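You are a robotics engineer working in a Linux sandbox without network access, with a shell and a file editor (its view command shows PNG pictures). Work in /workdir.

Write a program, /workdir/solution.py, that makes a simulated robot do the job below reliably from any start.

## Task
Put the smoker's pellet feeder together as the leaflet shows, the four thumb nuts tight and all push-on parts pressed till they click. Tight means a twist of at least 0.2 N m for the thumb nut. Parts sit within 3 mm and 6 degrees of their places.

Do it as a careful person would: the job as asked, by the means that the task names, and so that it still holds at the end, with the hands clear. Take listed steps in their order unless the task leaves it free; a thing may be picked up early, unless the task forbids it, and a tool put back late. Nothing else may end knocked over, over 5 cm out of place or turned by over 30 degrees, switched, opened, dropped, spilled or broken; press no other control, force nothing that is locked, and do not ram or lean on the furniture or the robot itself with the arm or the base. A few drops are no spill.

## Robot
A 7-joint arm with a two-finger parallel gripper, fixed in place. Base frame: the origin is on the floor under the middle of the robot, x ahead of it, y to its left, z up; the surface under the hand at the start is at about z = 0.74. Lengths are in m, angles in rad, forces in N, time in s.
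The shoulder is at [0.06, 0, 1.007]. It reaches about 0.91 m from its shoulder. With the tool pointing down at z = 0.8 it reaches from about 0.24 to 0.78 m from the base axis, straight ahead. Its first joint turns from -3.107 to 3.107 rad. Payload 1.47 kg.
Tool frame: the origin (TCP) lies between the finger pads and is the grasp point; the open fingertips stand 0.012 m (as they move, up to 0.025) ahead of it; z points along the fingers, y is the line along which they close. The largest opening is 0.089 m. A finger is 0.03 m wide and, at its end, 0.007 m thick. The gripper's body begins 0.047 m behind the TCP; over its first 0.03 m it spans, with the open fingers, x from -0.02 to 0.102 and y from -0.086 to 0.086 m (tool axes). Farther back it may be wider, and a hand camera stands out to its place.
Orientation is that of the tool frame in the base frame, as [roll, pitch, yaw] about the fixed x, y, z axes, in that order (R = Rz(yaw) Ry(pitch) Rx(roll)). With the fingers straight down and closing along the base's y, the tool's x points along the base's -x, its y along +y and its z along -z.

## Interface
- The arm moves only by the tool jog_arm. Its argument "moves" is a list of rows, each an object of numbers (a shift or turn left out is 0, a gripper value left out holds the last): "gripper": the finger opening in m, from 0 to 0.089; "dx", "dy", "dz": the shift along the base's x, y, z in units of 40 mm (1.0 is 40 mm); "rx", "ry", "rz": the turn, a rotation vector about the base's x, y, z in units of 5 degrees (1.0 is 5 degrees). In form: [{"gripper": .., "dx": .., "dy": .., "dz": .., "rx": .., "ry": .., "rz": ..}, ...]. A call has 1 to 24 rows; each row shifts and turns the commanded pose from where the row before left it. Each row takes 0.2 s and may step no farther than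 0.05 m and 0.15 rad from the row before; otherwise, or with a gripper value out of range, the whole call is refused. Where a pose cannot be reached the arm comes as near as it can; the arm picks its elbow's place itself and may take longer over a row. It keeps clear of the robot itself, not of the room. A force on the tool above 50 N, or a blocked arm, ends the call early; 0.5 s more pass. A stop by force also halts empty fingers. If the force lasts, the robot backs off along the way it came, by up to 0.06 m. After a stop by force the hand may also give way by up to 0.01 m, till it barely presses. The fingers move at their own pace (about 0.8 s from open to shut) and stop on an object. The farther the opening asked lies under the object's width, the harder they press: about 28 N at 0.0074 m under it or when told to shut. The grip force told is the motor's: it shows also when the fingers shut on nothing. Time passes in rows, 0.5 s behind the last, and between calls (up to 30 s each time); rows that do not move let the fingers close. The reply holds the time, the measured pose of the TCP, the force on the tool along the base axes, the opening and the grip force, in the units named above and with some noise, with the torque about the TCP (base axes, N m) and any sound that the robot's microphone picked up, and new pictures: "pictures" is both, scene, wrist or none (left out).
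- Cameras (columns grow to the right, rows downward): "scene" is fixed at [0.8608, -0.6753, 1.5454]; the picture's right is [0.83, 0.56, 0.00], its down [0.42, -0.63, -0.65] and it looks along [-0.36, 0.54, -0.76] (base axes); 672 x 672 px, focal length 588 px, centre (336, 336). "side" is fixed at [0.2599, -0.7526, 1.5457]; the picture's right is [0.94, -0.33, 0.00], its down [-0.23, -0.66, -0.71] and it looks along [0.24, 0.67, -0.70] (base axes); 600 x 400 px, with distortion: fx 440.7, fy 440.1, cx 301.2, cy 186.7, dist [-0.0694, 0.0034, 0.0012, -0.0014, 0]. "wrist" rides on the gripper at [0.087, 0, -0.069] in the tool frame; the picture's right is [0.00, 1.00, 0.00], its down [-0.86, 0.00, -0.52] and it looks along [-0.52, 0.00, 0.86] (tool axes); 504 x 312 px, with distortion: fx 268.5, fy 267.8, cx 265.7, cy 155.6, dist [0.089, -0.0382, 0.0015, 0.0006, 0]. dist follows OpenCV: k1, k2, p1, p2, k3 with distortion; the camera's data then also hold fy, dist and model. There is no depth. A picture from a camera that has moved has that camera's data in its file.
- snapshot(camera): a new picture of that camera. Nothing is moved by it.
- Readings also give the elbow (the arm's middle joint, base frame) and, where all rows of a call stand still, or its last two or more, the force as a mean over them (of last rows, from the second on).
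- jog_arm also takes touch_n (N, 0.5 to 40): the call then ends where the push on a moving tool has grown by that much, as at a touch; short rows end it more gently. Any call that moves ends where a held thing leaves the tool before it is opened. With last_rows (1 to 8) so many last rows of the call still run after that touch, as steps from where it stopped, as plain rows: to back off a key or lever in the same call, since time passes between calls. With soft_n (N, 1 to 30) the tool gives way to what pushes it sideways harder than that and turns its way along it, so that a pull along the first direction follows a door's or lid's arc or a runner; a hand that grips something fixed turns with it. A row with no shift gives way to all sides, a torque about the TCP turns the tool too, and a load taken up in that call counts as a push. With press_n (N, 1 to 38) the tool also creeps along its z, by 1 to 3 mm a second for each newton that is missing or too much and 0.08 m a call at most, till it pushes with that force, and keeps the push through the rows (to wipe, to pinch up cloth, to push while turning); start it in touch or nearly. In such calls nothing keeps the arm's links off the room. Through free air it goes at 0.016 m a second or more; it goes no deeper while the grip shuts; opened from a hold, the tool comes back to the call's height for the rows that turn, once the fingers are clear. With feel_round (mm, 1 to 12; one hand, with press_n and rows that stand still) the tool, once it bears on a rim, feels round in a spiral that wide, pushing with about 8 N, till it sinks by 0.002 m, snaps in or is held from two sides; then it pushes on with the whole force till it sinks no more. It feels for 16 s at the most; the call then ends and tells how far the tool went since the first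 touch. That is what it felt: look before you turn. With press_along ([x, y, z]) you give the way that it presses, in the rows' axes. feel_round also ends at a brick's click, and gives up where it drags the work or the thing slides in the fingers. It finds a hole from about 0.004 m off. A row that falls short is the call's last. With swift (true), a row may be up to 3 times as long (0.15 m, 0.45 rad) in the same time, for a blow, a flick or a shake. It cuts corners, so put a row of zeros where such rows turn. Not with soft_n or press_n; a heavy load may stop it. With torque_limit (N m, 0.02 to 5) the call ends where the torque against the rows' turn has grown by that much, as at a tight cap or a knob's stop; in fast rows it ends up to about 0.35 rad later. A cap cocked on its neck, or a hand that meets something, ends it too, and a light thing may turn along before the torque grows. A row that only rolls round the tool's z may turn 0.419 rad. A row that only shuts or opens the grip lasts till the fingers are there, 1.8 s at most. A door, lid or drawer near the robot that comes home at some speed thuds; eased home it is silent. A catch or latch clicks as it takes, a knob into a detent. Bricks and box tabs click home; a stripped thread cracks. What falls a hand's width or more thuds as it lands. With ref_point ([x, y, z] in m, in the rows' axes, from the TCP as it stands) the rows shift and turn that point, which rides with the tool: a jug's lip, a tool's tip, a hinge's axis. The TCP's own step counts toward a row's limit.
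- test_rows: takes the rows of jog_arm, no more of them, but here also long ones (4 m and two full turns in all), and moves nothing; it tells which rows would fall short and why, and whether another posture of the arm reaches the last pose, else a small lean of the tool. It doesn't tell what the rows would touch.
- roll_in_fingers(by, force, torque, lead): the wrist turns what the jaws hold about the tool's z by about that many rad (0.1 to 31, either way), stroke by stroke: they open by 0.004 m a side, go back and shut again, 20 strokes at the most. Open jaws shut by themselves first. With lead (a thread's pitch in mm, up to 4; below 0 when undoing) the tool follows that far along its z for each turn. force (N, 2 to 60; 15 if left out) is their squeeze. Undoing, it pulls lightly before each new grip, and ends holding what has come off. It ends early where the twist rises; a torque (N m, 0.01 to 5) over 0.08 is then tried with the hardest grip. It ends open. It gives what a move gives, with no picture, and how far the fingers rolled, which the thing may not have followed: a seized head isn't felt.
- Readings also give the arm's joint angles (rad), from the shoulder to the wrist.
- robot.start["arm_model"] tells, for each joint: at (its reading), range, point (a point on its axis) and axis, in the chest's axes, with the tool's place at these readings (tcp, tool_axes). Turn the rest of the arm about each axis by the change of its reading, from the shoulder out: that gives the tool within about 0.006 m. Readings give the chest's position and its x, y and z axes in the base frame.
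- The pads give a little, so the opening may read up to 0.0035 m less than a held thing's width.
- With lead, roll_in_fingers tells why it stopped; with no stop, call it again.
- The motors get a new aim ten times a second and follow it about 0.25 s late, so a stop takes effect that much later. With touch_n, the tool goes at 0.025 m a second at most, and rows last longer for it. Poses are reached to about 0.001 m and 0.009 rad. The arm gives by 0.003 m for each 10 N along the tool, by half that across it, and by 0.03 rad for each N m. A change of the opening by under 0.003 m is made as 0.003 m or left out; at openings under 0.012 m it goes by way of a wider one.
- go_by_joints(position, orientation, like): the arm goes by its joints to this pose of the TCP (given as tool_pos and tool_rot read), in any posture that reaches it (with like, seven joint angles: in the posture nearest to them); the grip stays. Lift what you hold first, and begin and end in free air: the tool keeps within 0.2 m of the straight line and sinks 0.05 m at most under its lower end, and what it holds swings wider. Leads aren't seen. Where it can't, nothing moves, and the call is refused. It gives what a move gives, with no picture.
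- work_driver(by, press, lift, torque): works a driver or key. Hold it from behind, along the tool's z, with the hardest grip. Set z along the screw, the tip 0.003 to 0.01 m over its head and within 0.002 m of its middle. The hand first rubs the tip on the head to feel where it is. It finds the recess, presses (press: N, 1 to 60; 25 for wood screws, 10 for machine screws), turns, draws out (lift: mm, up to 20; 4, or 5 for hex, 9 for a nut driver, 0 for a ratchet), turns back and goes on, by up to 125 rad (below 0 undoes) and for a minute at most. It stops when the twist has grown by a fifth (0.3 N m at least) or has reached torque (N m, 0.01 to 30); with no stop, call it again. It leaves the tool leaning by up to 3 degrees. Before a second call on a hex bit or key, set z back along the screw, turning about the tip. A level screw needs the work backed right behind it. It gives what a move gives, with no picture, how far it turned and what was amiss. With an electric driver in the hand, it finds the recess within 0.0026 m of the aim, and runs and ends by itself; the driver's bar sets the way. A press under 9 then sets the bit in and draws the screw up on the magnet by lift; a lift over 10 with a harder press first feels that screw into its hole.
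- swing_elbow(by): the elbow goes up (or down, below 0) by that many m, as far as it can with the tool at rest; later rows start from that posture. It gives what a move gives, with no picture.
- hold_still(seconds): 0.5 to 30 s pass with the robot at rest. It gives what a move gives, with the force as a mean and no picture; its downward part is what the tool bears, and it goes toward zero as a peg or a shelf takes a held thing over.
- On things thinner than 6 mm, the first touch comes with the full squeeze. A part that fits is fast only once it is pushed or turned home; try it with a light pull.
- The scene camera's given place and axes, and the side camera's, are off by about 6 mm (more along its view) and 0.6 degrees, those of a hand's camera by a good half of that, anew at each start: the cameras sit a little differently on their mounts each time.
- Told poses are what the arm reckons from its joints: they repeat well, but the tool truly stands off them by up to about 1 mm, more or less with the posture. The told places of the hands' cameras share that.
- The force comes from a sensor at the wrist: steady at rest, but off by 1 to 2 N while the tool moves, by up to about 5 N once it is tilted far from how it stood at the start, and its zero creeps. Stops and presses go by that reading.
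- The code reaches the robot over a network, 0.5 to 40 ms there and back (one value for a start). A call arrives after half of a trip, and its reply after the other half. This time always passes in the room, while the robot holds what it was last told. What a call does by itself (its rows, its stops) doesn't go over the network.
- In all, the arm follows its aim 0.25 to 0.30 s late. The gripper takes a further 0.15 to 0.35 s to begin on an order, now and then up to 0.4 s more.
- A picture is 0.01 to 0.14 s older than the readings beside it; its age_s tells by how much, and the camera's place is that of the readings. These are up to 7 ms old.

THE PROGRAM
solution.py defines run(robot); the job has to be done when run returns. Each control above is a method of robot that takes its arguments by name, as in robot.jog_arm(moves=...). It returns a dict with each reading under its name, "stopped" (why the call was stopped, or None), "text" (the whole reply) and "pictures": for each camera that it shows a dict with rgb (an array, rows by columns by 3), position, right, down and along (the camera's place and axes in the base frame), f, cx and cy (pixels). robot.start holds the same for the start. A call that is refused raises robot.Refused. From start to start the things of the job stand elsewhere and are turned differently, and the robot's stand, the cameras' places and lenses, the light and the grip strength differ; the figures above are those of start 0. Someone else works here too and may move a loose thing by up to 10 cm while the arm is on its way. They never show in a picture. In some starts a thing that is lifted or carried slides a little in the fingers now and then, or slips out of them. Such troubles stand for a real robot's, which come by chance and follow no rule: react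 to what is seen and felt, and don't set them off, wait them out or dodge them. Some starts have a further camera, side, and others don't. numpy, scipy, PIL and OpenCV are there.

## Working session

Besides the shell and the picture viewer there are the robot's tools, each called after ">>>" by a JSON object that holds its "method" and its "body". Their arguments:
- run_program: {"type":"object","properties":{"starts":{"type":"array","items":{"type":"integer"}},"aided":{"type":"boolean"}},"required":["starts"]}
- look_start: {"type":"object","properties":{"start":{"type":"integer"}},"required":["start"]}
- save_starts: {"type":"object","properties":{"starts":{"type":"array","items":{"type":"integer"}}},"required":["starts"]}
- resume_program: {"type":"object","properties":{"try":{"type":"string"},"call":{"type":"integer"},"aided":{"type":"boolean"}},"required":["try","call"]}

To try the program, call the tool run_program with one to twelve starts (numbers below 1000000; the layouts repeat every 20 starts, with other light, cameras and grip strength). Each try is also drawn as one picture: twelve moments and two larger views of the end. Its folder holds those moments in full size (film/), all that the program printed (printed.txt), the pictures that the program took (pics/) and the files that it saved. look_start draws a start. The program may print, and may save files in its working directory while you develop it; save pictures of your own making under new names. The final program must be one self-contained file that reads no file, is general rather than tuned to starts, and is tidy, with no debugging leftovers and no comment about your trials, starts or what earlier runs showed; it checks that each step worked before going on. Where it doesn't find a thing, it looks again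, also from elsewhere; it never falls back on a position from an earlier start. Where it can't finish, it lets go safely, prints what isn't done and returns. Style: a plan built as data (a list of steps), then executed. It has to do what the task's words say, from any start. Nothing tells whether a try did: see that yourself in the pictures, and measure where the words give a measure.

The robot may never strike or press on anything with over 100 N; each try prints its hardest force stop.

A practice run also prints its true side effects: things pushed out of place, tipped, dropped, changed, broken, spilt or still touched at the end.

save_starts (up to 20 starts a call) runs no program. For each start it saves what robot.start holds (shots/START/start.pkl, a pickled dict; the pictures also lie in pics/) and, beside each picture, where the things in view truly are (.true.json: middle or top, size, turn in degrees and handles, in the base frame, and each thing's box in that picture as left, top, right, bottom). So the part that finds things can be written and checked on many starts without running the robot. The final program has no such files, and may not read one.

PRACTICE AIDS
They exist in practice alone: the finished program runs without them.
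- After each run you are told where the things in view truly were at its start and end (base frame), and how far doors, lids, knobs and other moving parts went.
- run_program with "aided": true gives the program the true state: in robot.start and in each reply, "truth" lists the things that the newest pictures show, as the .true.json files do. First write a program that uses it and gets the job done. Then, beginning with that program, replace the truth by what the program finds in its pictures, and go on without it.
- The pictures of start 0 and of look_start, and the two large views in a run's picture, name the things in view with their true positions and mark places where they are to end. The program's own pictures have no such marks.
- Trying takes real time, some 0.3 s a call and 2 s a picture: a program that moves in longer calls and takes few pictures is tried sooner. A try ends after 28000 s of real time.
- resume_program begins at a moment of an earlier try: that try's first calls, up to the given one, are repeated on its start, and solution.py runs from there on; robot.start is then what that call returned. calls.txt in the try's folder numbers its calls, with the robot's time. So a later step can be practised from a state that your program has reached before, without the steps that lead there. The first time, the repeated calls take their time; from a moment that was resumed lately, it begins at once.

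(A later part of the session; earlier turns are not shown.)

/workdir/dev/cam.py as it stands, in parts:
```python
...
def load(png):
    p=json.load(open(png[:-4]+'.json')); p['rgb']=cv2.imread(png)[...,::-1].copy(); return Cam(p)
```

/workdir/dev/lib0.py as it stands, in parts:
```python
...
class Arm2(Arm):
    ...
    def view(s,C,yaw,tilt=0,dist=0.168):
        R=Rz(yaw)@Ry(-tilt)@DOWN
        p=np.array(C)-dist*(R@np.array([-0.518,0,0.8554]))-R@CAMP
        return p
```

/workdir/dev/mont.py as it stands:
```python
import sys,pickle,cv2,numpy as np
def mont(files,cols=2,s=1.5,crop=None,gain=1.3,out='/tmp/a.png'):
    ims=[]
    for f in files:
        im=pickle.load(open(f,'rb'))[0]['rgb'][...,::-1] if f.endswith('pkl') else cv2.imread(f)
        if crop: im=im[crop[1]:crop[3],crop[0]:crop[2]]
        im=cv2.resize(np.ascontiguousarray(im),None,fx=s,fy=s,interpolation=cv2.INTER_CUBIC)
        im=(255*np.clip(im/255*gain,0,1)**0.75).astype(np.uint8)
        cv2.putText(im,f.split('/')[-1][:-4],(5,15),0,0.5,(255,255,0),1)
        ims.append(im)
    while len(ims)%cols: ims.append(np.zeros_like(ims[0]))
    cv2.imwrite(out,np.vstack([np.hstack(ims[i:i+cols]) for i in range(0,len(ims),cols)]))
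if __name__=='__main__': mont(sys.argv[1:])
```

View /tmp/a.png

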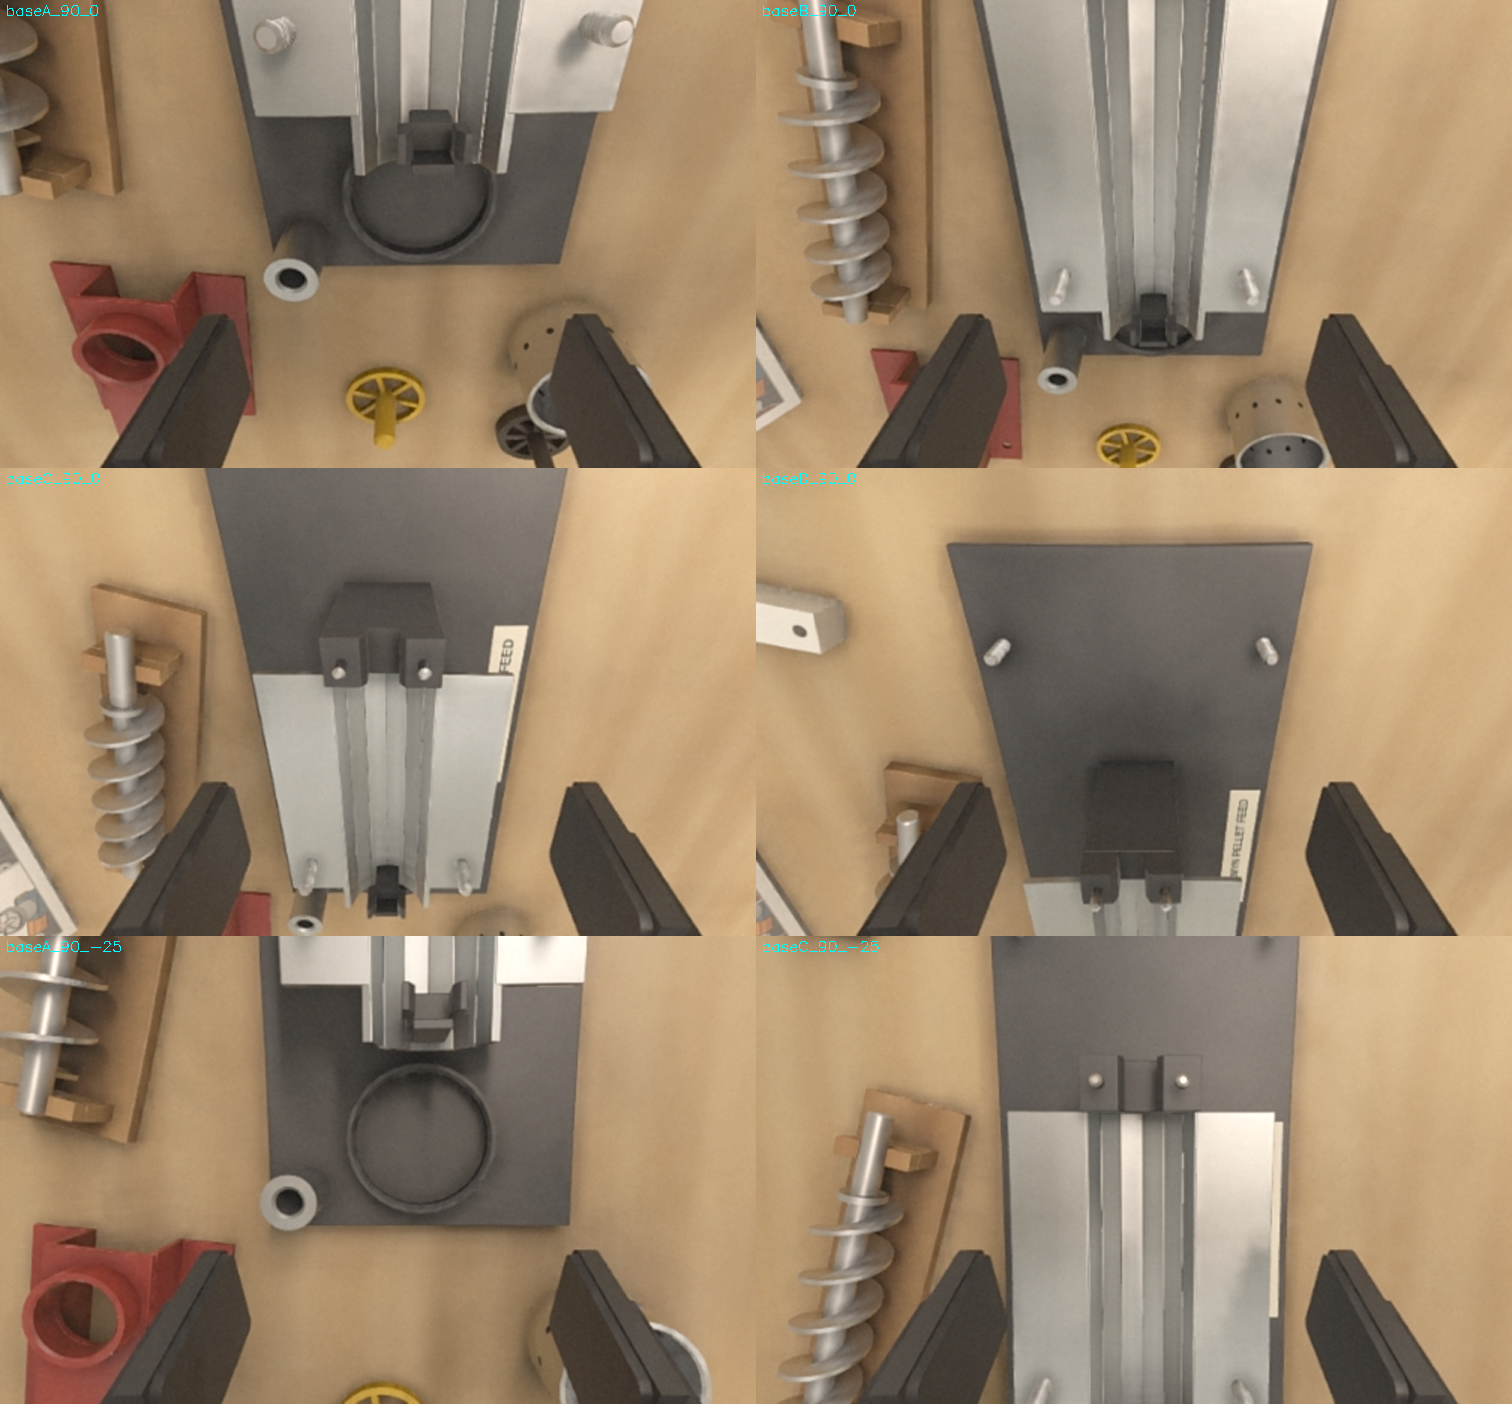

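>>> {"method": "run_program", "body": {"starts": [0], "aided": true}}

```text
start 0: the program ran to its end; ended at 294 s after 263 calls; force stops 0; side effects: none; picture: runs/006_start0/film.png
truly, at the start (base frame, m): fire pot middle [0.485, 0.23, 0.761], turned -118.0 degrees; burn grate middle [0.488, 0.314, 0.769], turned -87.0 degrees; auger middle [0.707, 0.037, 0.769], turned -105.0 degrees; trough cover middle [0.716, 0.232, 0.759], turned -97.0 degrees; feed throat middle [0.568, 0.418, 0.766], turned -64.0 degrees; finger guard middle [0.589, 0.28, 0.757], turned -79.0 degrees; gear motor middle [0.7, -0.241, 0.803], turned -94.0 degrees; igniter middle [0.559, -0.394, 0.779], turned -94.0 degrees; bearing cap middle [0.717, -0.141, 0.749], turned -103.0 degrees; coupling clip middle [0.374, -0.221, 0.75], turned -127.0 degrees; cooling fan middle [0.541, -0.253, 0.75], turned -89.0 degrees; fan cowl middle [0.75, -0.387, 0.756], turned -104.0 degrees; thumb nut middle [0.436, -0.355, 0.771], turned -94.0 degrees; thumb nut middle [0.432, -0.415, 0.771], turned -94.0 degrees; thumb nut middle [0.496, -0.359, 0.771], turned -94.0 degrees; thumb nut middle [0.492, -0.419, 0.771], turned -94.0 degrees
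truly, at the end (base frame, m): fire pot middle [0.485, 0.23, 0.761], turned -118.0 degrees; burn grate middle [0.488, 0.314, 0.769], turned -87.0 degrees; auger middle [0.707, 0.037, 0.769], turned -105.0 degrees; trough cover middle [0.716, 0.232, 0.759], turned -97.0 degrees; feed throat middle [0.568, 0.418, 0.766], turned -64.0 degrees; finger guard middle [0.589, 0.28, 0.757], turned -79.0 degrees; gear motor middle [0.7, -0.241, 0.803], turned -94.0 degrees; igniter middle [0.559, -0.394, 0.779], turned -94.0 degrees; bearing cap middle [0.717, -0.141, 0.749], turned -103.0 degrees; coupling clip middle [0.374, -0.221, 0.75], turned -127.0 degrees; cooling fan middle [0.541, -0.253, 0.75], turned -89.0 degrees; fan cowl middle [0.75, -0.387, 0.756], turned -104.0 degrees; thumb nut middle [0.436, -0.355, 0.771], turned -94.0 degrees; thumb nut middle [0.432, -0.415, 0.771], turned -94.0 degrees; thumb nut middle [0.496, -0.359, 0.771], turned -94.0 degrees; thumb nut middle [0.492, -0.419, 0.771], turned -94.0 degrees
 tool's z of: [1.222, -5.061]
chest position: [0.0, 0.0, 1.007]
chest axes: [[1.0, -0.0001, 0.0], [0.0001, 1.0, 0.0], [0.0, 0.0, 1.0]]
SHORT [ 0.7097 -0.1729  0.95  ] 60 -25 t: 270.3
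tool_pos: [0.709, -0.1725, 0.9303]
tool_rot: [-3.133, -0.436, -2.099]
ft_force: [0.9, 0.2, 0.7]
wrist_torque: [0.01, 0.09, -0.05]
gripper_width: 0.0888
grip_force: 0.0
joint angles: [-0.017, 1.159, -0.44, 0.417, -0.019, 1.731, 1.866]
elbow: [0.347, -0.0269, 1.081]
out of reach, approached as far as the arm can: row 1 (row 1: the arm is stretched; short by 0.02 m and 0.0 rad)
joints allow a turn about the tool's z of: [1.222, -5.061]
chest position: [0.0, 0.0, 1.007]
chest axes: [[1.0, 0.0, 0.0], [0.0, 1.0, 0.0], [0.0, 0.0, 1.0]]
SHORT [ 0.76620728 -0.35892817  0.95      ] 60 -25 t: 271.1
tool_pos: [0.7089, -0.1752, 0.9298]
tool_rot: [-3.133, -0.436, -2.099]
ft_force: [0.2, 0.0, 1.5]
wrist_torque: [0.09, -0.03, -0.01]
gripper_width: 0.0888
grip_force: 0.0
joint angles: [-0.021, 1.161, -0.44, 0.415, -0.019, 1.73, 1.864]
elbow: [0.347, -0.0289, 1.08]
out of reach, approached as far as the arm can: row 1 (row 1: the arm is stretched; short by 0.037 m and 0.0 rad)
joints allow a turn about the tool's z of: [1.222, -5.061]
chest position: [0.0, 0.0, 1.007]
chest axes: [[1.0, 0.0, 0.0], [0.0, 1.0, 0.0], [0.0, 0.0, 1.0]]
SHORT [ 0.76620728 -0.35892817  0.81576448] 60 -25 t: 271.9
tool_pos: [0.7087, -0.1784, 0.9278]
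tool_rot: [3.141, -0.433, -2.086]
ft_force: [0.5, -0.1, 0.8]
wrist_torque: [0.06, 0.04, -0.03]
gripper_width: 0.0888
grip_force: 0.1
joint angles: [-0.03, 1.164, -0.436, 0.414, -0.017, 1.726, 1.848]
elbow: [0.347, -0.0311, 1.0789]
out of reach, approached as far as the arm can: row 1 (row 1: the arm is stretched; short by 0.033 m and 0.0 rad)
joints allow a turn about the tool's z of: [1.222, -4.887]
chest position: [0.0, 0.0, 1.007]
chest axes: [[1.0, 0.0, 0.0], [0.0, 1.0, 0.0], [0.0, 0.0, 1.0]]
SHORT [ 0.7087 -0.1784  0.95  ] 60 -25 t: 273.1
tool_pos: [0.7072, -0.1788, 0.9324]
tool_rot: [-3.138, -0.431, -2.096]
ft_force: [0.4, -0.2, 1.0]
wrist_torque: [0.08, 0.01, -0.03]
gripper_width: 0.0888
grip_force: 0.0
joint angles: [-0.026, 1.148, -0.44, 0.429, -0.016, 1.726, 1.852]
elbow: [0.3461, -0.0299, 1.0839]
out of reach, approached as far as the arm can: row 1 (row 1: the arm is stretched; short by 0.017 m and 0.0 rad)
joints allow a turn about the tool's z of: [1.222, -5.061]
chest position: [0.0, 0.0, 1.007]
chest axes: [[1.0, 0.0, 0.0], [0.0, 1.0, 0.0], [0.0, 0.0, 1.0]]
```

```bash
cd /workdir; grep SHORT runs/006_start0/printed.txt | cut -c1-70; python3 -c "
import json,pickle,numpy as np
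for i in range(20):
    s=pickle.load(open(f'shots/{i}/start.pkl','rb'))
    sh=np.array(s['arm_model']['point'][0])+s['chest position']
    t=json.load(open(f'shots/{i}/pics/000_scene.true.json'))['things']
    print(i,sh,len(t),' '.join('%s:%.3f'%(a['name'].split()[-1],np.linalg.norm(np.array(a['centre'][:2])-sh[:2])) for a in t if np.linalg.norm(np.array(a['centre'][:2])-sh[:2])>0.66), round(s['joint angles'][6],2))
"
python3 - <<'EOF'
import sys; sys.path.insert(0,'/workdir/dev')
from mont import mont
d='/workdir/runs/006_start0/'
mont([d+f'{t}_{v}.pkl' for t in ('pot','grate','throat','guard') for v in ('90_0','60_25','60_-25')],cols=3,s=2,crop=(140,60,390,260))
EOF
```

```text
SHORT [ 0.75    -0.38288  0.95   ] 90 0 t: 39.3
SHORT [ 0.75     -0.38288   0.823864] 90 0 t: 40.2
SHORT [ 0.74588 -0.387    0.95   ] 180 0 t: 78.9
SHORT [ 0.74588  -0.387     0.823864] 180 0 t: 79.7
SHORT [ 0.72696 -0.241    0.95   ] 180 0 t: 81.9
SHORT [ 0.72696  -0.241     0.922188] 180 0 t: 83.2
SHORT [ 0.7148 -0.2558  0.95  ] 180 0 t: 84.0
SHORT [ 0.75432 -0.141    0.95   ] 180 0 t: 85.0
SHORT [ 0.7536 -0.1413  0.95  ] 180 0 t: 88.2
SHORT [ 0.75    -0.39112  0.95   ] 270 0 t: 156.6
SHORT [ 0.75     -0.39112   0.823864] 270 0 t: 157.6
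SHORT [ 0.73752671 -0.40860437  0.95      ] 60 25 t: 202.8
SHORT [ 0.73752671 -0.40860437  0.81924686] 60 25 t: 203.7
SHORT [ 0.66713283 -0.22737247  0.86231741] 60 25 t: 211.2
SHORT [ 0.6685 -0.2286  0.95  ] 60 25 t: 212.6
SHORT [0.58420728 0.44607183 0.95      ] 60 -25 t: 250.2
SHORT [0.58420728 0.44607183 0.82576448] 60 -25 t: 251.2
SHORT [0.60574708 0.30900679 0.95      ] 60 -25 t: 253.3
SHORT [0.6043 0.3083 0.95  ] 60 -25 t: 256.9
SHORT [0.73166748 0.25913687 0.95      ] 60 -25 t: 257.8
SHORT [0.73166748 0.25913687 0.8287062 ] 60 -25 t: 258.6
SHORT [0.6068 0.3061 0.95  ] 60 -25 t: 259.5
SHORT [0.72266748 0.06413687 0.95      ] 60 -25 t: 261.1
SHORT [0.72266748 0.06413687 0.8387062 ] 60 -25 t: 262.1
SHORT [0.6851 0.1339 0.95  ] 60 -25 t: 263.0
SHORT [ 0.72834909 -0.1213428   0.95      ] 60 -25 t: 264.7
SHORT [ 0.72834909 -0.1213428   0.89823996] 60 -25 t: 266.0
SHORT [ 0.712 -0.049  0.95 ] 60 -25 t: 267.1
SHORT [ 0.71296848 -0.21853793  0.95      ] 60 -25 t: 268.5
SHORT [ 0.71296848 -0.21853793  0.9224148 ] 60 -25 t: 269.5
SHORT [ 0.7097 -0.1729  0.95  ] 60 -25 t: 270.3
SHORT [ 0.76620728 -0.35892817  0.95      ] 60 -25 t: 271.1
SHORT [ 0.76620728 -0.35892817  0.81576448] 60 -25 t: 271.9
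SHORT [ 0.7087 -0.1784  0.95  ] 60 -25 t: 273.1
0 [0.06  0.    1.007] 16 cover:0.696 motor:0.684 cap:0.672 cowl:0.791 2.68
1 [0.0601 0.     1.007 ] 16 cover:0.700 throat:0.833 motor:0.682 igniter:0.665 cap:0.672 cowl:0.830 2.31
2 [ 6.0000e-02 -1.0000e-04  1.0073e+00] 16 auger:0.678 cover:0.692 throat:0.756 motor:0.685 cowl:0.844 -2.5
3 [0.0601 0.     1.007 ] 16 cover:0.678 throat:0.810 motor:0.695 igniter:0.686 cap:0.690 cowl:0.829 2.13
4 [ 6.0100e-02 -1.0000e-04  1.0069e+00] 16 auger:0.700 cover:0.765 throat:0.679 motor:0.666 igniter:0.673 cap:0.665 cowl:0.766 2.29
5 [0.0599 0.     1.0071] 16 cover:0.724 throat:0.677 motor:0.687 cap:0.686 cowl:0.750 2.22
6 [ 6.000e-02 -1.000e-04  1.007e+00] 16 cover:0.687 throat:0.681 motor:0.661 igniter:0.678 cowl:0.770 nut:0.662 -2.47
7 [0.0599 0.     1.0068] 16 cover:0.687 throat:0.701 motor:0.690 cap:0.699 cowl:0.752 2.35
8 [ 6.000e-02 -1.000e-04  1.007e+00] 16 cover:0.705 throat:0.766 motor:0.689 igniter:0.714 cowl:0.845 nut:0.664 2.56
9 [6.0000e-02 1.0000e-04 1.0071e+00] 16 auger:0.662 cover:0.696 throat:0.680 motor:0.674 cap:0.675 cowl:0.769 2.19
10 [0.0601 0.     1.0071] 16 cover:0.689 throat:0.705 motor:0.678 igniter:0.686 cap:0.688 cowl:0.761 nut:0.681 2.19
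11 [0.06  0.    1.007] 16 cover:0.707 throat:0.786 motor:0.701 igniter:0.684 cap:0.665 cowl:0.841 nut:0.663 2.34
12 [ 6.010e-02 -1.000e-04  1.007e+00] 16 cover:0.689 throat:0.683 motor:0.692 igniter:0.693 cowl:0.807 2.54
13 [6.0000e-02 1.0000e-04 1.0068e+00] 16 auger:0.672 cover:0.722 throat:0.676 motor:0.699 igniter:0.710 cap:0.681 cowl:0.786 nut:0.670 2.16
14 [ 5.9900e-02 -1.0000e-04  1.0072e+00] 16 cover:0.680 throat:0.677 motor:0.701 igniter:0.665 cap:0.672 cowl:0.831 2.4
15 [ 6.000e-02 -2.000e-04  1.007e+00] 16 cover:0.716 throat:0.803 motor:0.696 cap:0.720 cowl:0.782 2.25
16 [0.06   0.     1.0069] 16 auger:0.681 cover:0.701 throat:0.707 motor:0.676 igniter:0.684 cap:0.666 cowl:0.839 nut:0.664 2.32
17 [0.06  0.    1.007] 16 auger:0.700 cover:0.742 throat:0.831 motor:0.669 igniter:0.681 cowl:0.783 2.01
18 [5.990e-02 1.000e-04 1.007e+00] 16 cover:0.691 throat:0.810 motor:0.677 igniter:0.673 cowl:0.757 nut:0.672 2.38
19 [6.010e-02 3.000e-04 1.007e+00] 16 auger:0.664 cover:0.724 throat:0.713 motor:0.665 igniter:0.713 cap:0.687 cowl:0.821 nut:0.668 2.32
```

View /tmp/a.png

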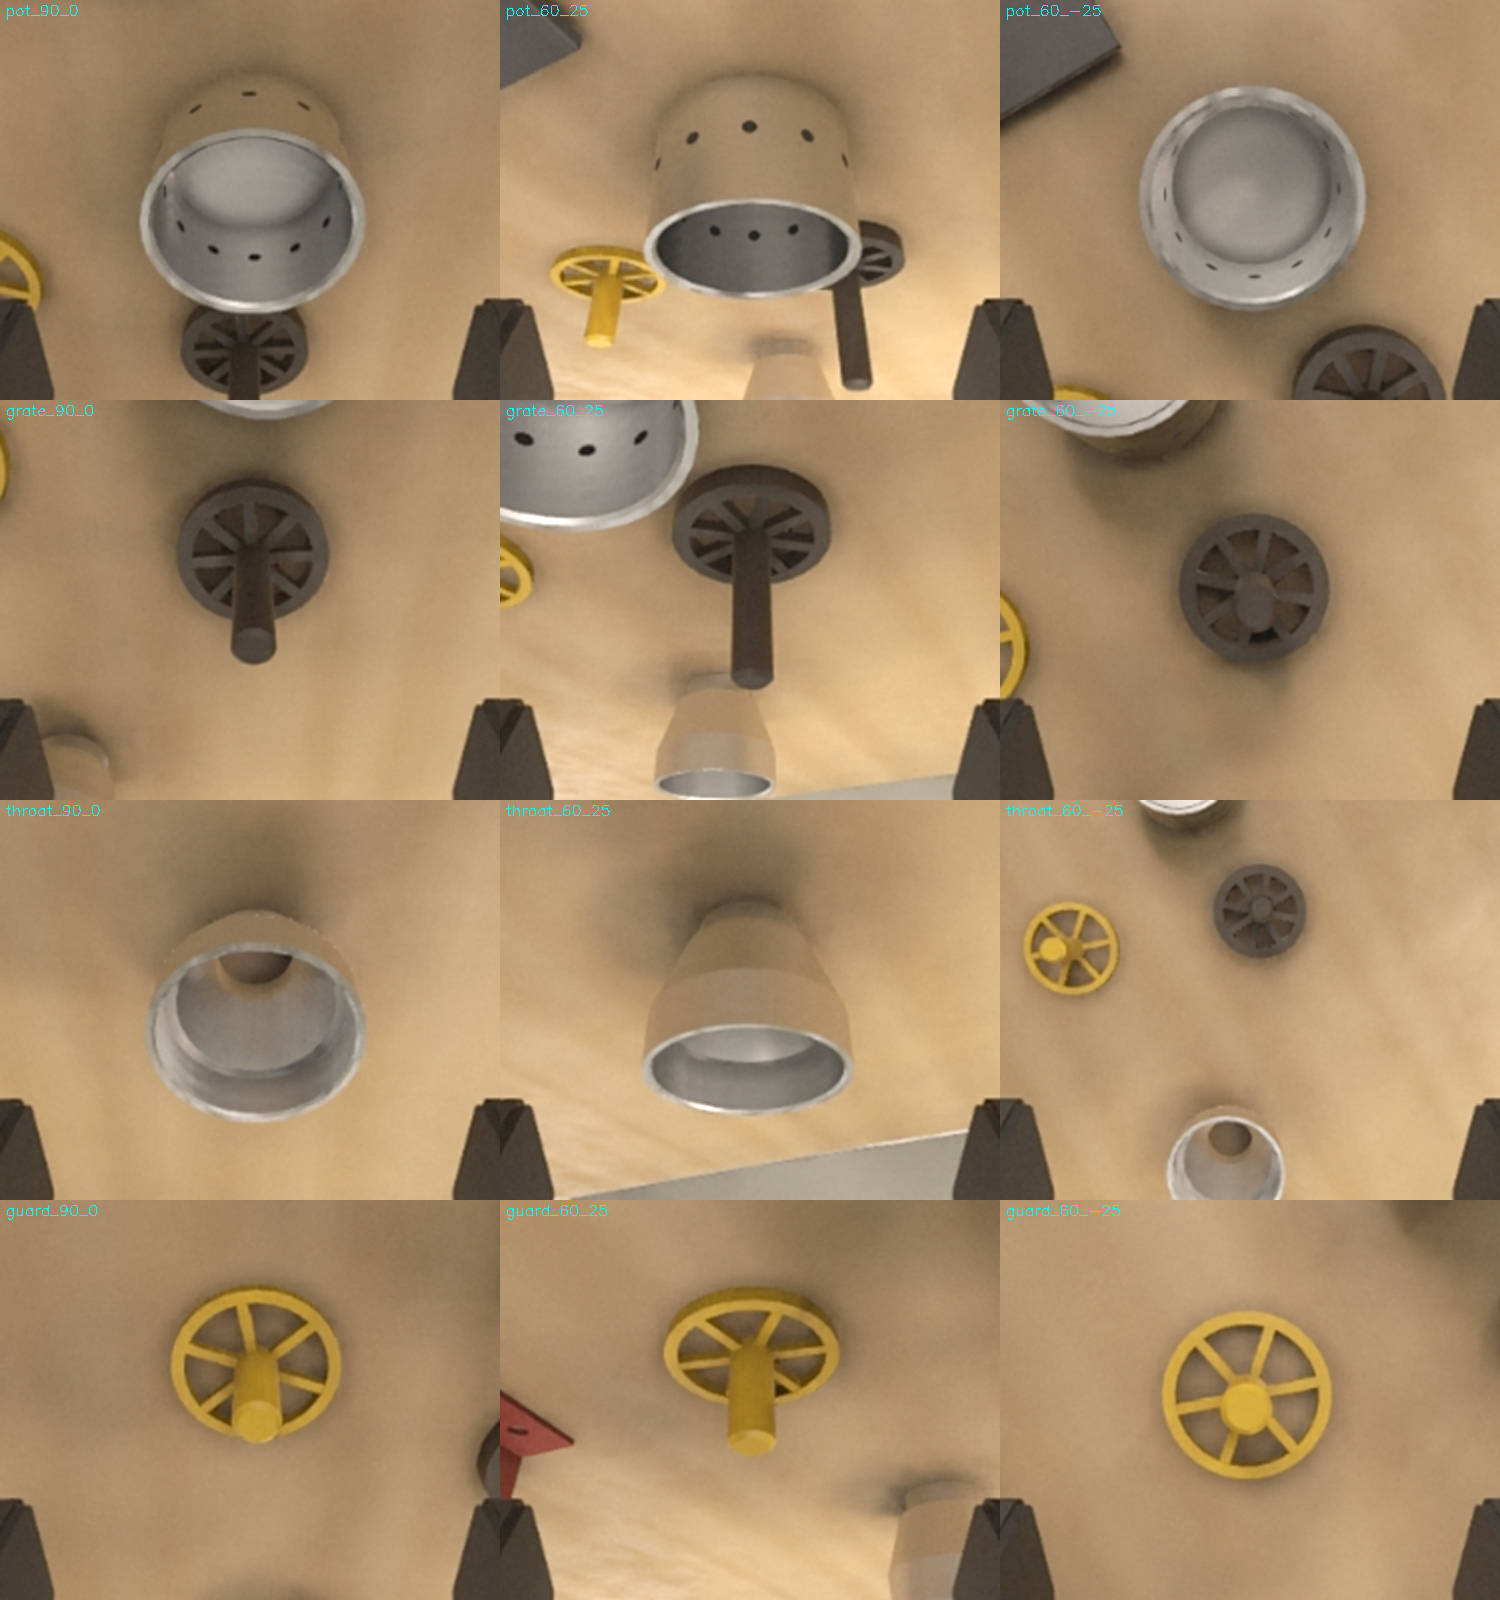

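```bash
cd /workdir; python3 - <<'EOF'
import sys; sys.path.insert(0,'/workdir/dev')
from mont import mont
d='/workdir/runs/006_start0/'
mont([d+f'{t}_{v}.pkl' for t in ('cover','auger','motor') for v in ('90_0','180_0','60_25')],cols=3,s=1.5,crop=(90,20,440,290))
mont([d+f'{t}_{v}.pkl' for t in ('ign','nut','fan','clip') for v in ('90_0','180_0','60_25','60_-25')]+[d+f'{t}_{v}.pkl' for t,v in (('cap','90_0'),('cap','60_25'),('cowl','90_0'),('cowl','60_25'))],cols=4,s=2.4,crop=(185,90,345,220),out='/tmp/b.png')
EOF
```

```text
(no output)
```

View /tmp/a.png

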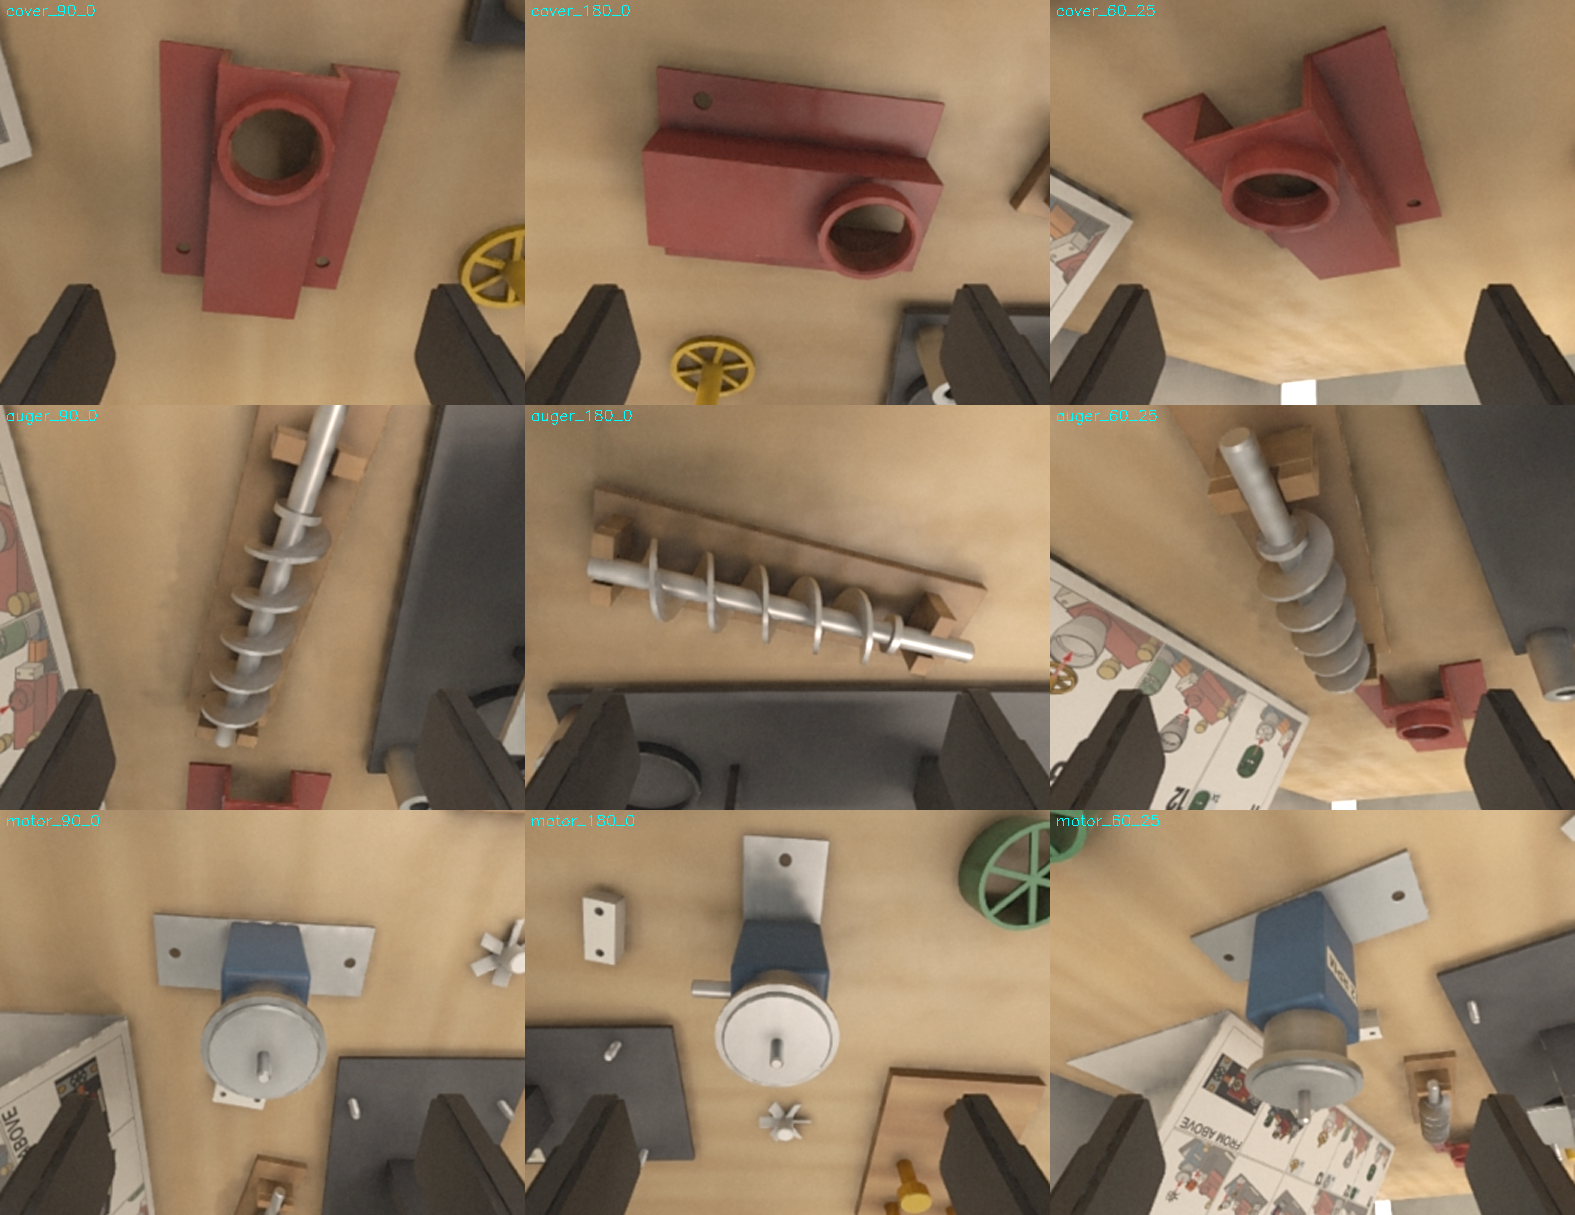

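View /tmp/b.png

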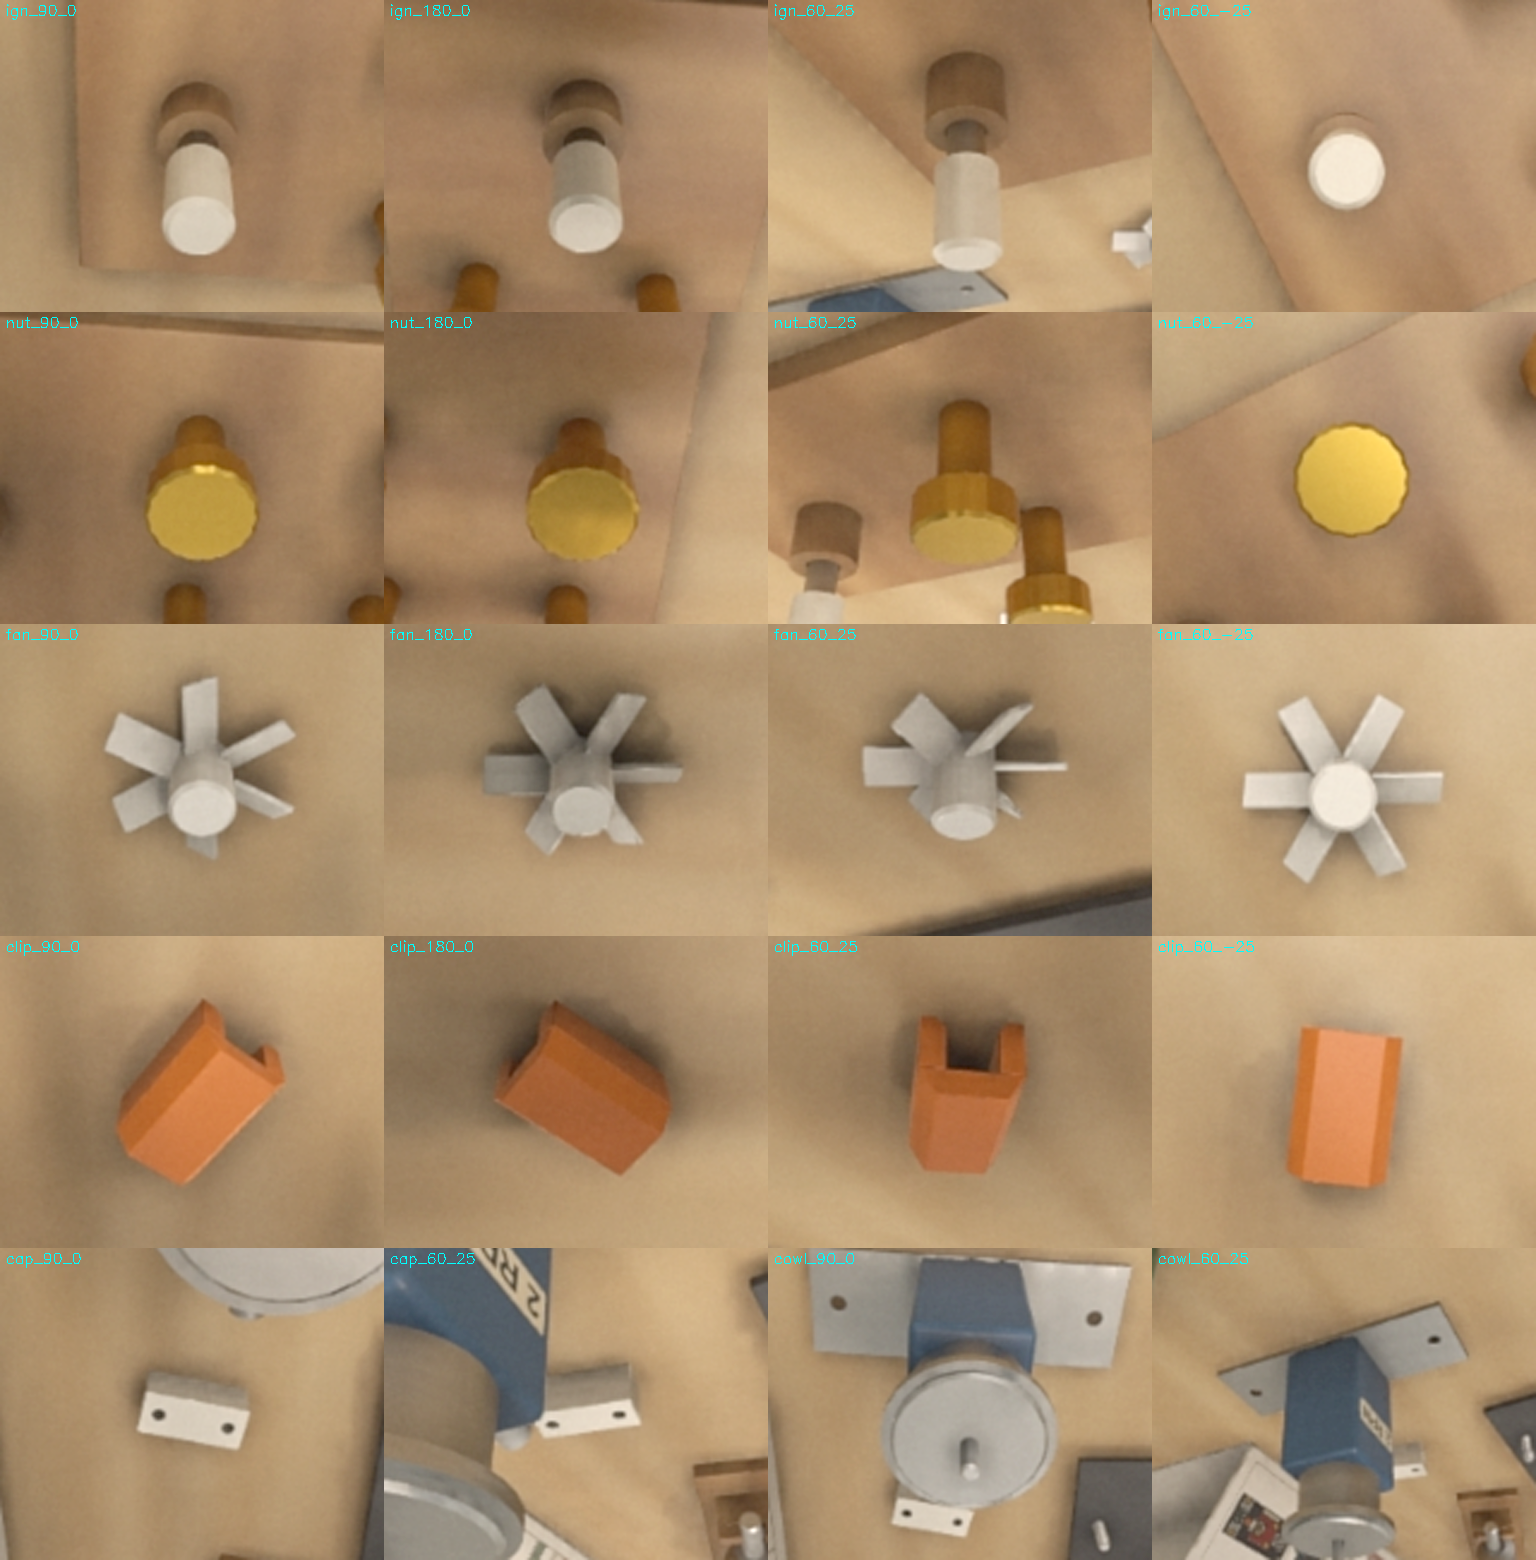

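```bash
cd /workdir/dev; cat > geo.py <<'EOF'
import numpy as np, cv2, pickle
from scipy.spatial.transform import Rotation as Rot
MM=1e-3
def pose(p=(0,0,0),yaw=0.):
    T=np.eye(4); c,s=np.cos(np.radians(yaw)),np.sin(np.radians(yaw)); T[:2,:2]=[[c,-s],[s,c]]; T[:3,3]=p; return T
def apply(T,P): return np.asarray(P)@T[:3,:3].T+T[:3,3]
def twist(v):
    T=np.eye(4); T[:3,:3]=Rot.from_rotvec(v[3:]).as_matrix(); T[:3,3]=v[:3]; return T
def lathe(profile,at=(0,0),n=32,axis='z'):
    a=(np.arange(n)+.5)*2*np.pi/n
    g=np.array([np.c_[r*np.cos(a)+at[0],r*np.sin(a)+at[1],np.full(n,h)] for r,h in profile],float)
    return g if axis=='z' else g[...,[2,0,1]]
def disc(r,lo,hi,at=(0,0),n=32,axis='z'): return lathe([(0,lo),(r,lo),(r,hi),(0,hi)],at,n,axis)
def box(x,y,z):
    ring=np.array([[x[0],y[0]],[x[1],y[0]],[x[1],y[1]],[x[0],y[1]]],float); mid=np.tile(ring.mean(0),(4,1))
    return np.array([np.c_[r,np.full(4,h)] for r,h in ((mid,z[0]),(ring,z[0]),(ring,z[1]),(mid,z[1]))])
def bar(section,x):
    s=np.array(section,float); return np.array([np.c_[np.full(len(s),h),s] for h in x])
class Shape:
    def __init__(s,solids):
        V=[];Q=[];own=[];o=0
        for k,g in enumerate(solids):
            r,n=g.shape[:2]; i=np.arange(r*n).reshape(r,n)+o; j=np.roll(i,-1,1)
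            Q.append(np.stack([i[:-1],j[:-1],j[1:],i[1:]],-1).reshape(-1,4)); V.append(g.reshape(-1,3)); o+=r*n; own+=[k]*(r*n)
        s.V=V=np.vstack(V)*MM; s.Q=Q=np.vstack(Q); s.own=np.array(own)
        N=np.cross(V[Q[:,2]]-V[Q[:,0]],V[Q[:,3]]-V[Q[:,1]]); s.area=np.linalg.norm(N,axis=1)/2; s.N=N=N/(2*s.area[:,None]+1e-15)
        ed={}
        for f,q in enumerate(Q):
            for a,b in zip(q,np.roll(q,-1)):
                if np.abs(V[a]-V[b]).max()>1e-6: ed.setdefault((min(a,b),max(a,b)),[]).append(f)
        s.E=np.array(list(ed)); s.EF=np.array([(f[0],f[-1]) for f in ed.values()])
        s.crease=(np.einsum('ij,ij->i',N[s.EF[:,0]],N[s.EF[:,1]])<0.8)|(s.EF[:,0]==s.EF[:,1])
        T=V[np.vstack([Q[:,[0,1,2]],Q[:,[0,2,3]]])]
        s.T=T[np.linalg.norm(np.cross(T[:,1]-T[:,0],T[:,2]-T[:,0]),axis=1)>1e-10]
def hidden(eye,P,T,slack=0.0006):
    A=T-eye; D=P-eye
    n=np.cross(A,np.roll(A,-1,1)); vol=np.einsum('ij,ij->i',n[:,0],A[:,2]); n=n*np.sign(vol)[:,None,None]
    D32=D.astype(np.float32); n=n.astype(np.float32)
    a,b,c=D32@n[:,0].T,D32@n[:,1].T,D32@n[:,2].T
    far=(1-slack/np.linalg.norm(D,axis=1)).astype(np.float32)[:,None]
    return ((a>0)&(b>0)&(c>0)&((a+b+c)*far>np.abs(vol).astype(np.float32))).any(1)
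class View:
    def __init__(s,p,mount=np.eye(4)):
        s.rgb=p['rgb']; s.f=np.array([p['f'],p.get('fy',p['f'])]); s.c=np.array([p['cx'],p['cy']]); s.dist=np.array(p.get('dist',[0]*5),float)
        s.told=np.eye(4); s.told[:3,:3]=Rot.from_matrix(np.array([p['right'],p['down'],p['along']]).T).as_matrix(); s.told[:3,3]=p['position']
        s.T=s.told@mount; s.img=s.rgb.astype(np.float32)
    def proj(s,P,T=None):
        T=s.T if T is None else T
        q=(P-T[:3,3])@T[:3,:3]; z=np.maximum(q[...,2],1e-3); x=q[...,0]/z; y=q[...,1]/z; r2=np.minimum(x*x+y*y,2.0)
        k1,k2,p1,p2,k3=s.dist; g=1+k1*r2+k2*r2*r2+k3*r2**3
        return np.stack([x*g+2*p1*x*y+p2*(r2+2*x*x),y*g+p1*(r2+2*y*y)+2*p2*x*y],-1)*s.f+s.c
    def ray(s,uv):
        uv=np.asarray(uv,float); K=np.array([[s.f[0],0,s.c[0]],[0,s.f[1],s.c[1]],[0,0,1]])
        n=cv2.undistortPointsIter(uv.reshape(-1,1,2),K,s.dist,None,None,(3,30,1e-9)).reshape(-1,2)
        return (np.c_[n,np.ones(len(n))]@s.T[:3,:3].T).reshape(uv.shape[:-1]+(3,))
    def onz(s,uv,z):
        d=s.ray(uv); return s.T[:3,3]+d*((z-s.T[2,3])/d[...,2])[...,None]
def tri(views,uvs):
    A=np.zeros((3,3));b=np.zeros(3)
    for c,uv in zip(views,uvs):
        d=c.ray(uv); d/=np.linalg.norm(d); M=np.eye(3)-np.outer(d,d); A+=M; b+=M@c.T[:3,3]
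    return np.linalg.solve(A,b)
FINGER=np.zeros((312,504),np.uint8)
cv2.fillPoly(FINGER,[np.array([[66,312],[135,205],[155,205],[172,262],[155,312]]),np.array([[462,312],[395,205],[374,205],[362,262],[382,312]])],1)
def outline(shape,T,view,step=3.,mask=FINGER):
    eye=apply(np.linalg.inv(T),view.T[:3,3]); V=shape.V
    side=np.einsum('ij,ij->i',shape.N,V[shape.Q[:,0]]-eye)<0
    e=np.flatnonzero(shape.crease|(side[shape.EF[:,0]]!=side[shape.EF[:,1]]))
    uv=view.proj(apply(T,V)); L=np.minimum(np.linalg.norm(uv[shape.E[e,0]]-uv[shape.E[e,1]],axis=1),600)/step
    c=np.cumsum(L); t=np.arange(.5,c[-1]); k=np.searchsorted(c,t); fr=(c[k]-t)/L[k]; e=e[k]
    A,B=V[shape.E[e,0]],V[shape.E[e,1]]; P=A+(B-A)*fr[:,None]
    uv=view.proj(apply(T,P)); h,w=view.rgb.shape[:2]
    ok=(uv[:,0]>4)&(uv[:,0]<w-5)&(uv[:,1]>4)&(uv[:,1]<h-5)
    if mask is not None: ok[ok]=mask[uv[ok,1].astype(int),uv[ok,0].astype(int)]==0
    ok[ok]=~hidden(eye,P[ok],shape.T)
    d=view.proj(apply(T,P+(B-A)*1e-3))-uv; d/=np.linalg.norm(d,axis=1)[:,None]+1e-12
    return e[ok],fr[ok],P[ok],uv[ok],np.c_[-d[:,1],d[:,0]][ok]
def edge_offsets(view,uv,nrm,reach):
    s=np.arange(-reach-1,reach+1.01,0.5); tan=np.c_[nrm[:,1],-nrm[:,0]]
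    prof=0
    for t in (-1,0,1):
        g=(uv[:,None]+nrm[:,None]*s[None,:,None]+t*tan[:,None]).astype(np.float32)
        prof=prof+cv2.remap(view.img,g[...,0],g[...,1],cv2.INTER_CUBIC,borderMode=cv2.BORDER_REPLICATE)/3
    d=np.linalg.norm(prof[:,2:]-prof[:,:-2],axis=2); s=s[1:-1]
    peak=(d[:,1:-1]>=d[:,2:])&(d[:,1:-1]>d[:,:-2])
    sc=peak*np.minimum(d[:,1:-1],25)*np.exp(-.5*(s[1:-1]/(reach*.6))**2)
    k=sc.argmax(1)+1; i=np.arange(len(uv)); a,b,c=d[i,k-1],d[i,k],d[i,k+1]
    off=s[k]+.25*np.clip((a-c)/(a-2*b+c-1e-9),-1,1)
    return off,np.where(sc.max(1)>0,b,0)
def draw(view,items,s=3,crop=None,gain=1.3,mask=FINGER):
    im=cv2.resize(view.rgb[...,::-1].copy(),None,fx=s,fy=s,interpolation=cv2.INTER_CUBIC); im=(255*np.clip(im/255*gain,0,1)**0.75).astype(np.uint8)
    for shape,T in items:
        for u in outline(shape,T,view,2.,mask)[3]:
            cv2.circle(im,tuple(np.round(((u+.5)*s-.5)*16).astype(int).tolist()),10,(0,255,0),-1,cv2.LINE_AA,4)
    if crop: im=im[int(crop[1]*s):int(crop[3]*s),int(crop[0]*s):int(crop[2]*s)]
    return im
def loadv(f,mount=np.eye(4)): return View(pickle.load(open(f,'rb'))[0],mount)
def grid(ims,cols,out='/tmp/a.png'):
    ims=list(ims)
    while len(ims)%cols: ims.append(np.zeros_like(ims[0]))
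    cv2.imwrite(out,np.vstack([np.hstack(ims[i:i+cols]) for i in range(0,len(ims),cols)]))
EOF
python3 - <<'EOF'
from geo import *
d='../runs/005_start0/'
V={k:loadv(d+k+'.pkl') for k in ('baseall_90_0','baseall_180_0','baseall_270_0','baseall_345_0','baseA_90_0','baseC_90_0','baseD_90_0','baseA_90_-25','baseC_90_-25','baseB_90_0','baseA_30_30','baseC_30_30')}
off={'baseall_90_0':(0,0),'baseall_180_0':(756,0),'baseall_270_0':(0,468),'baseall_345_0':(756,468),'baseA_90_0':(0,0),'baseB_90_0':(756,0),'baseC_90_0':(0,468),'baseD_90_0':(756,468),'baseA_90_-25':(0,936),'baseC_90_-25':(756,936),'baseA_30_30':(0,936),'baseC_30_30':(756,936)}
def T(name,**k):
    ks=[x.replace('m25','-25') for x in k]; P=tri([V[x] for x in ks],[(np.array(v)-off[x]+.5)/1.5-.5 for x,v in zip(ks,k.values())]); print(name,(P*1000).round(1))
T('c++',baseall_180_0=(950,132),baseall_270_0=(526,499))
T('c-+',baseall_180_0=(991,286),baseall_270_0=(306,498),baseall_345_0=(1333,575),baseA_90_m25=(570,1225))
T('c+-',baseall_180_0=(1416,131),baseall_270_0=(476,849),baseD_90_0=(947,544))
T('c--',baseall_180_0=(1364,286),baseall_270_0=(341,849),baseD_90_0=(1312,543),baseall_345_0=(913,685))
T('socket',baseall_180_0=(961,173),baseall_270_0=(507,537),baseA_90_0=(292,279),baseA_90_m25=(289,1202),baseA_30_30=(378,1219))
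T('mstud+',baseall_180_0=(1362,158),baseD_90_0=(992,658),baseall_270_0=(467,834))
T('mstud-',baseall_180_0=(1326,286),baseD_90_0=(1271,657),baseall_270_0=(350,834))
T('pin+',baseC_90_m25=(1095,1081),baseC_90_0=(338,674),baseD_90_0=(1096,907))
T('pin-',baseC_90_m25=(1182,1081),baseC_90_0=(424,674),baseD_90_0=(1166,907))
T('cstud+',baseA_90_0=(268,36),baseB_90_0=(1056,299),baseall_180_0=(1093,224))
T('cstud-',baseA_90_0=(618,31),baseB_90_0=(1252,299),baseall_180_0=(1101,306))
T('fl+-',baseC_90_m25=(1008,1112),baseC_90_0=(253,675),baseall_180_0=(1249,199))
T('fl--',baseC_90_m25=(1274,1113),baseC_90_0=(513,675),baseall_180_0=(1236,309))
T('fl++',baseA_90_m25=(281,984),baseA_90_0=(254,116),baseall_180_0=(1065,199))
T('wall end',baseA_90_m25=(363,1041),baseA_90_0=(355,175),baseall_180_0=(1045,233))
T('blk+-',baseC_90_m25=(1079,1055),baseC_90_0=(319,637),baseD_90_0=(1082,852))
T('ring',baseA_90_m25=(421,1139),baseall_270_0=(417,565),baseall_345_0=(1287,675),baseA_30_30=(386,1098))
EOF
```

```text
c++ [640.2 167.7 748.9]
c-+ [499.7 168.5 750.1]
c+- [ 640.9 -167.4  749.3]
c-- [ 499.9 -167.4  750.6]
socket [622.7 151.9 784.9]
mstud+ [ 626.7 -126.9  765.1]
mstud- [ 512.1 -127.   765.6]
pin+ [583.2 -49.6 823. ]
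pin- [556.4 -49.7 823.1]
cstud+ [605.6  60.1 822.5]
cstud- [534.3  60.7 819.9]
fl+- [615.7 -40.9 808.1]
fl-- [523.9 -41.2 808.7]
fl++ [616.2  80.  808.2]
wall end [591.2  96.4 808.9]
blk+- [590.7 -58.5 807.6]
ring [570.8 128.8 752.2]
```

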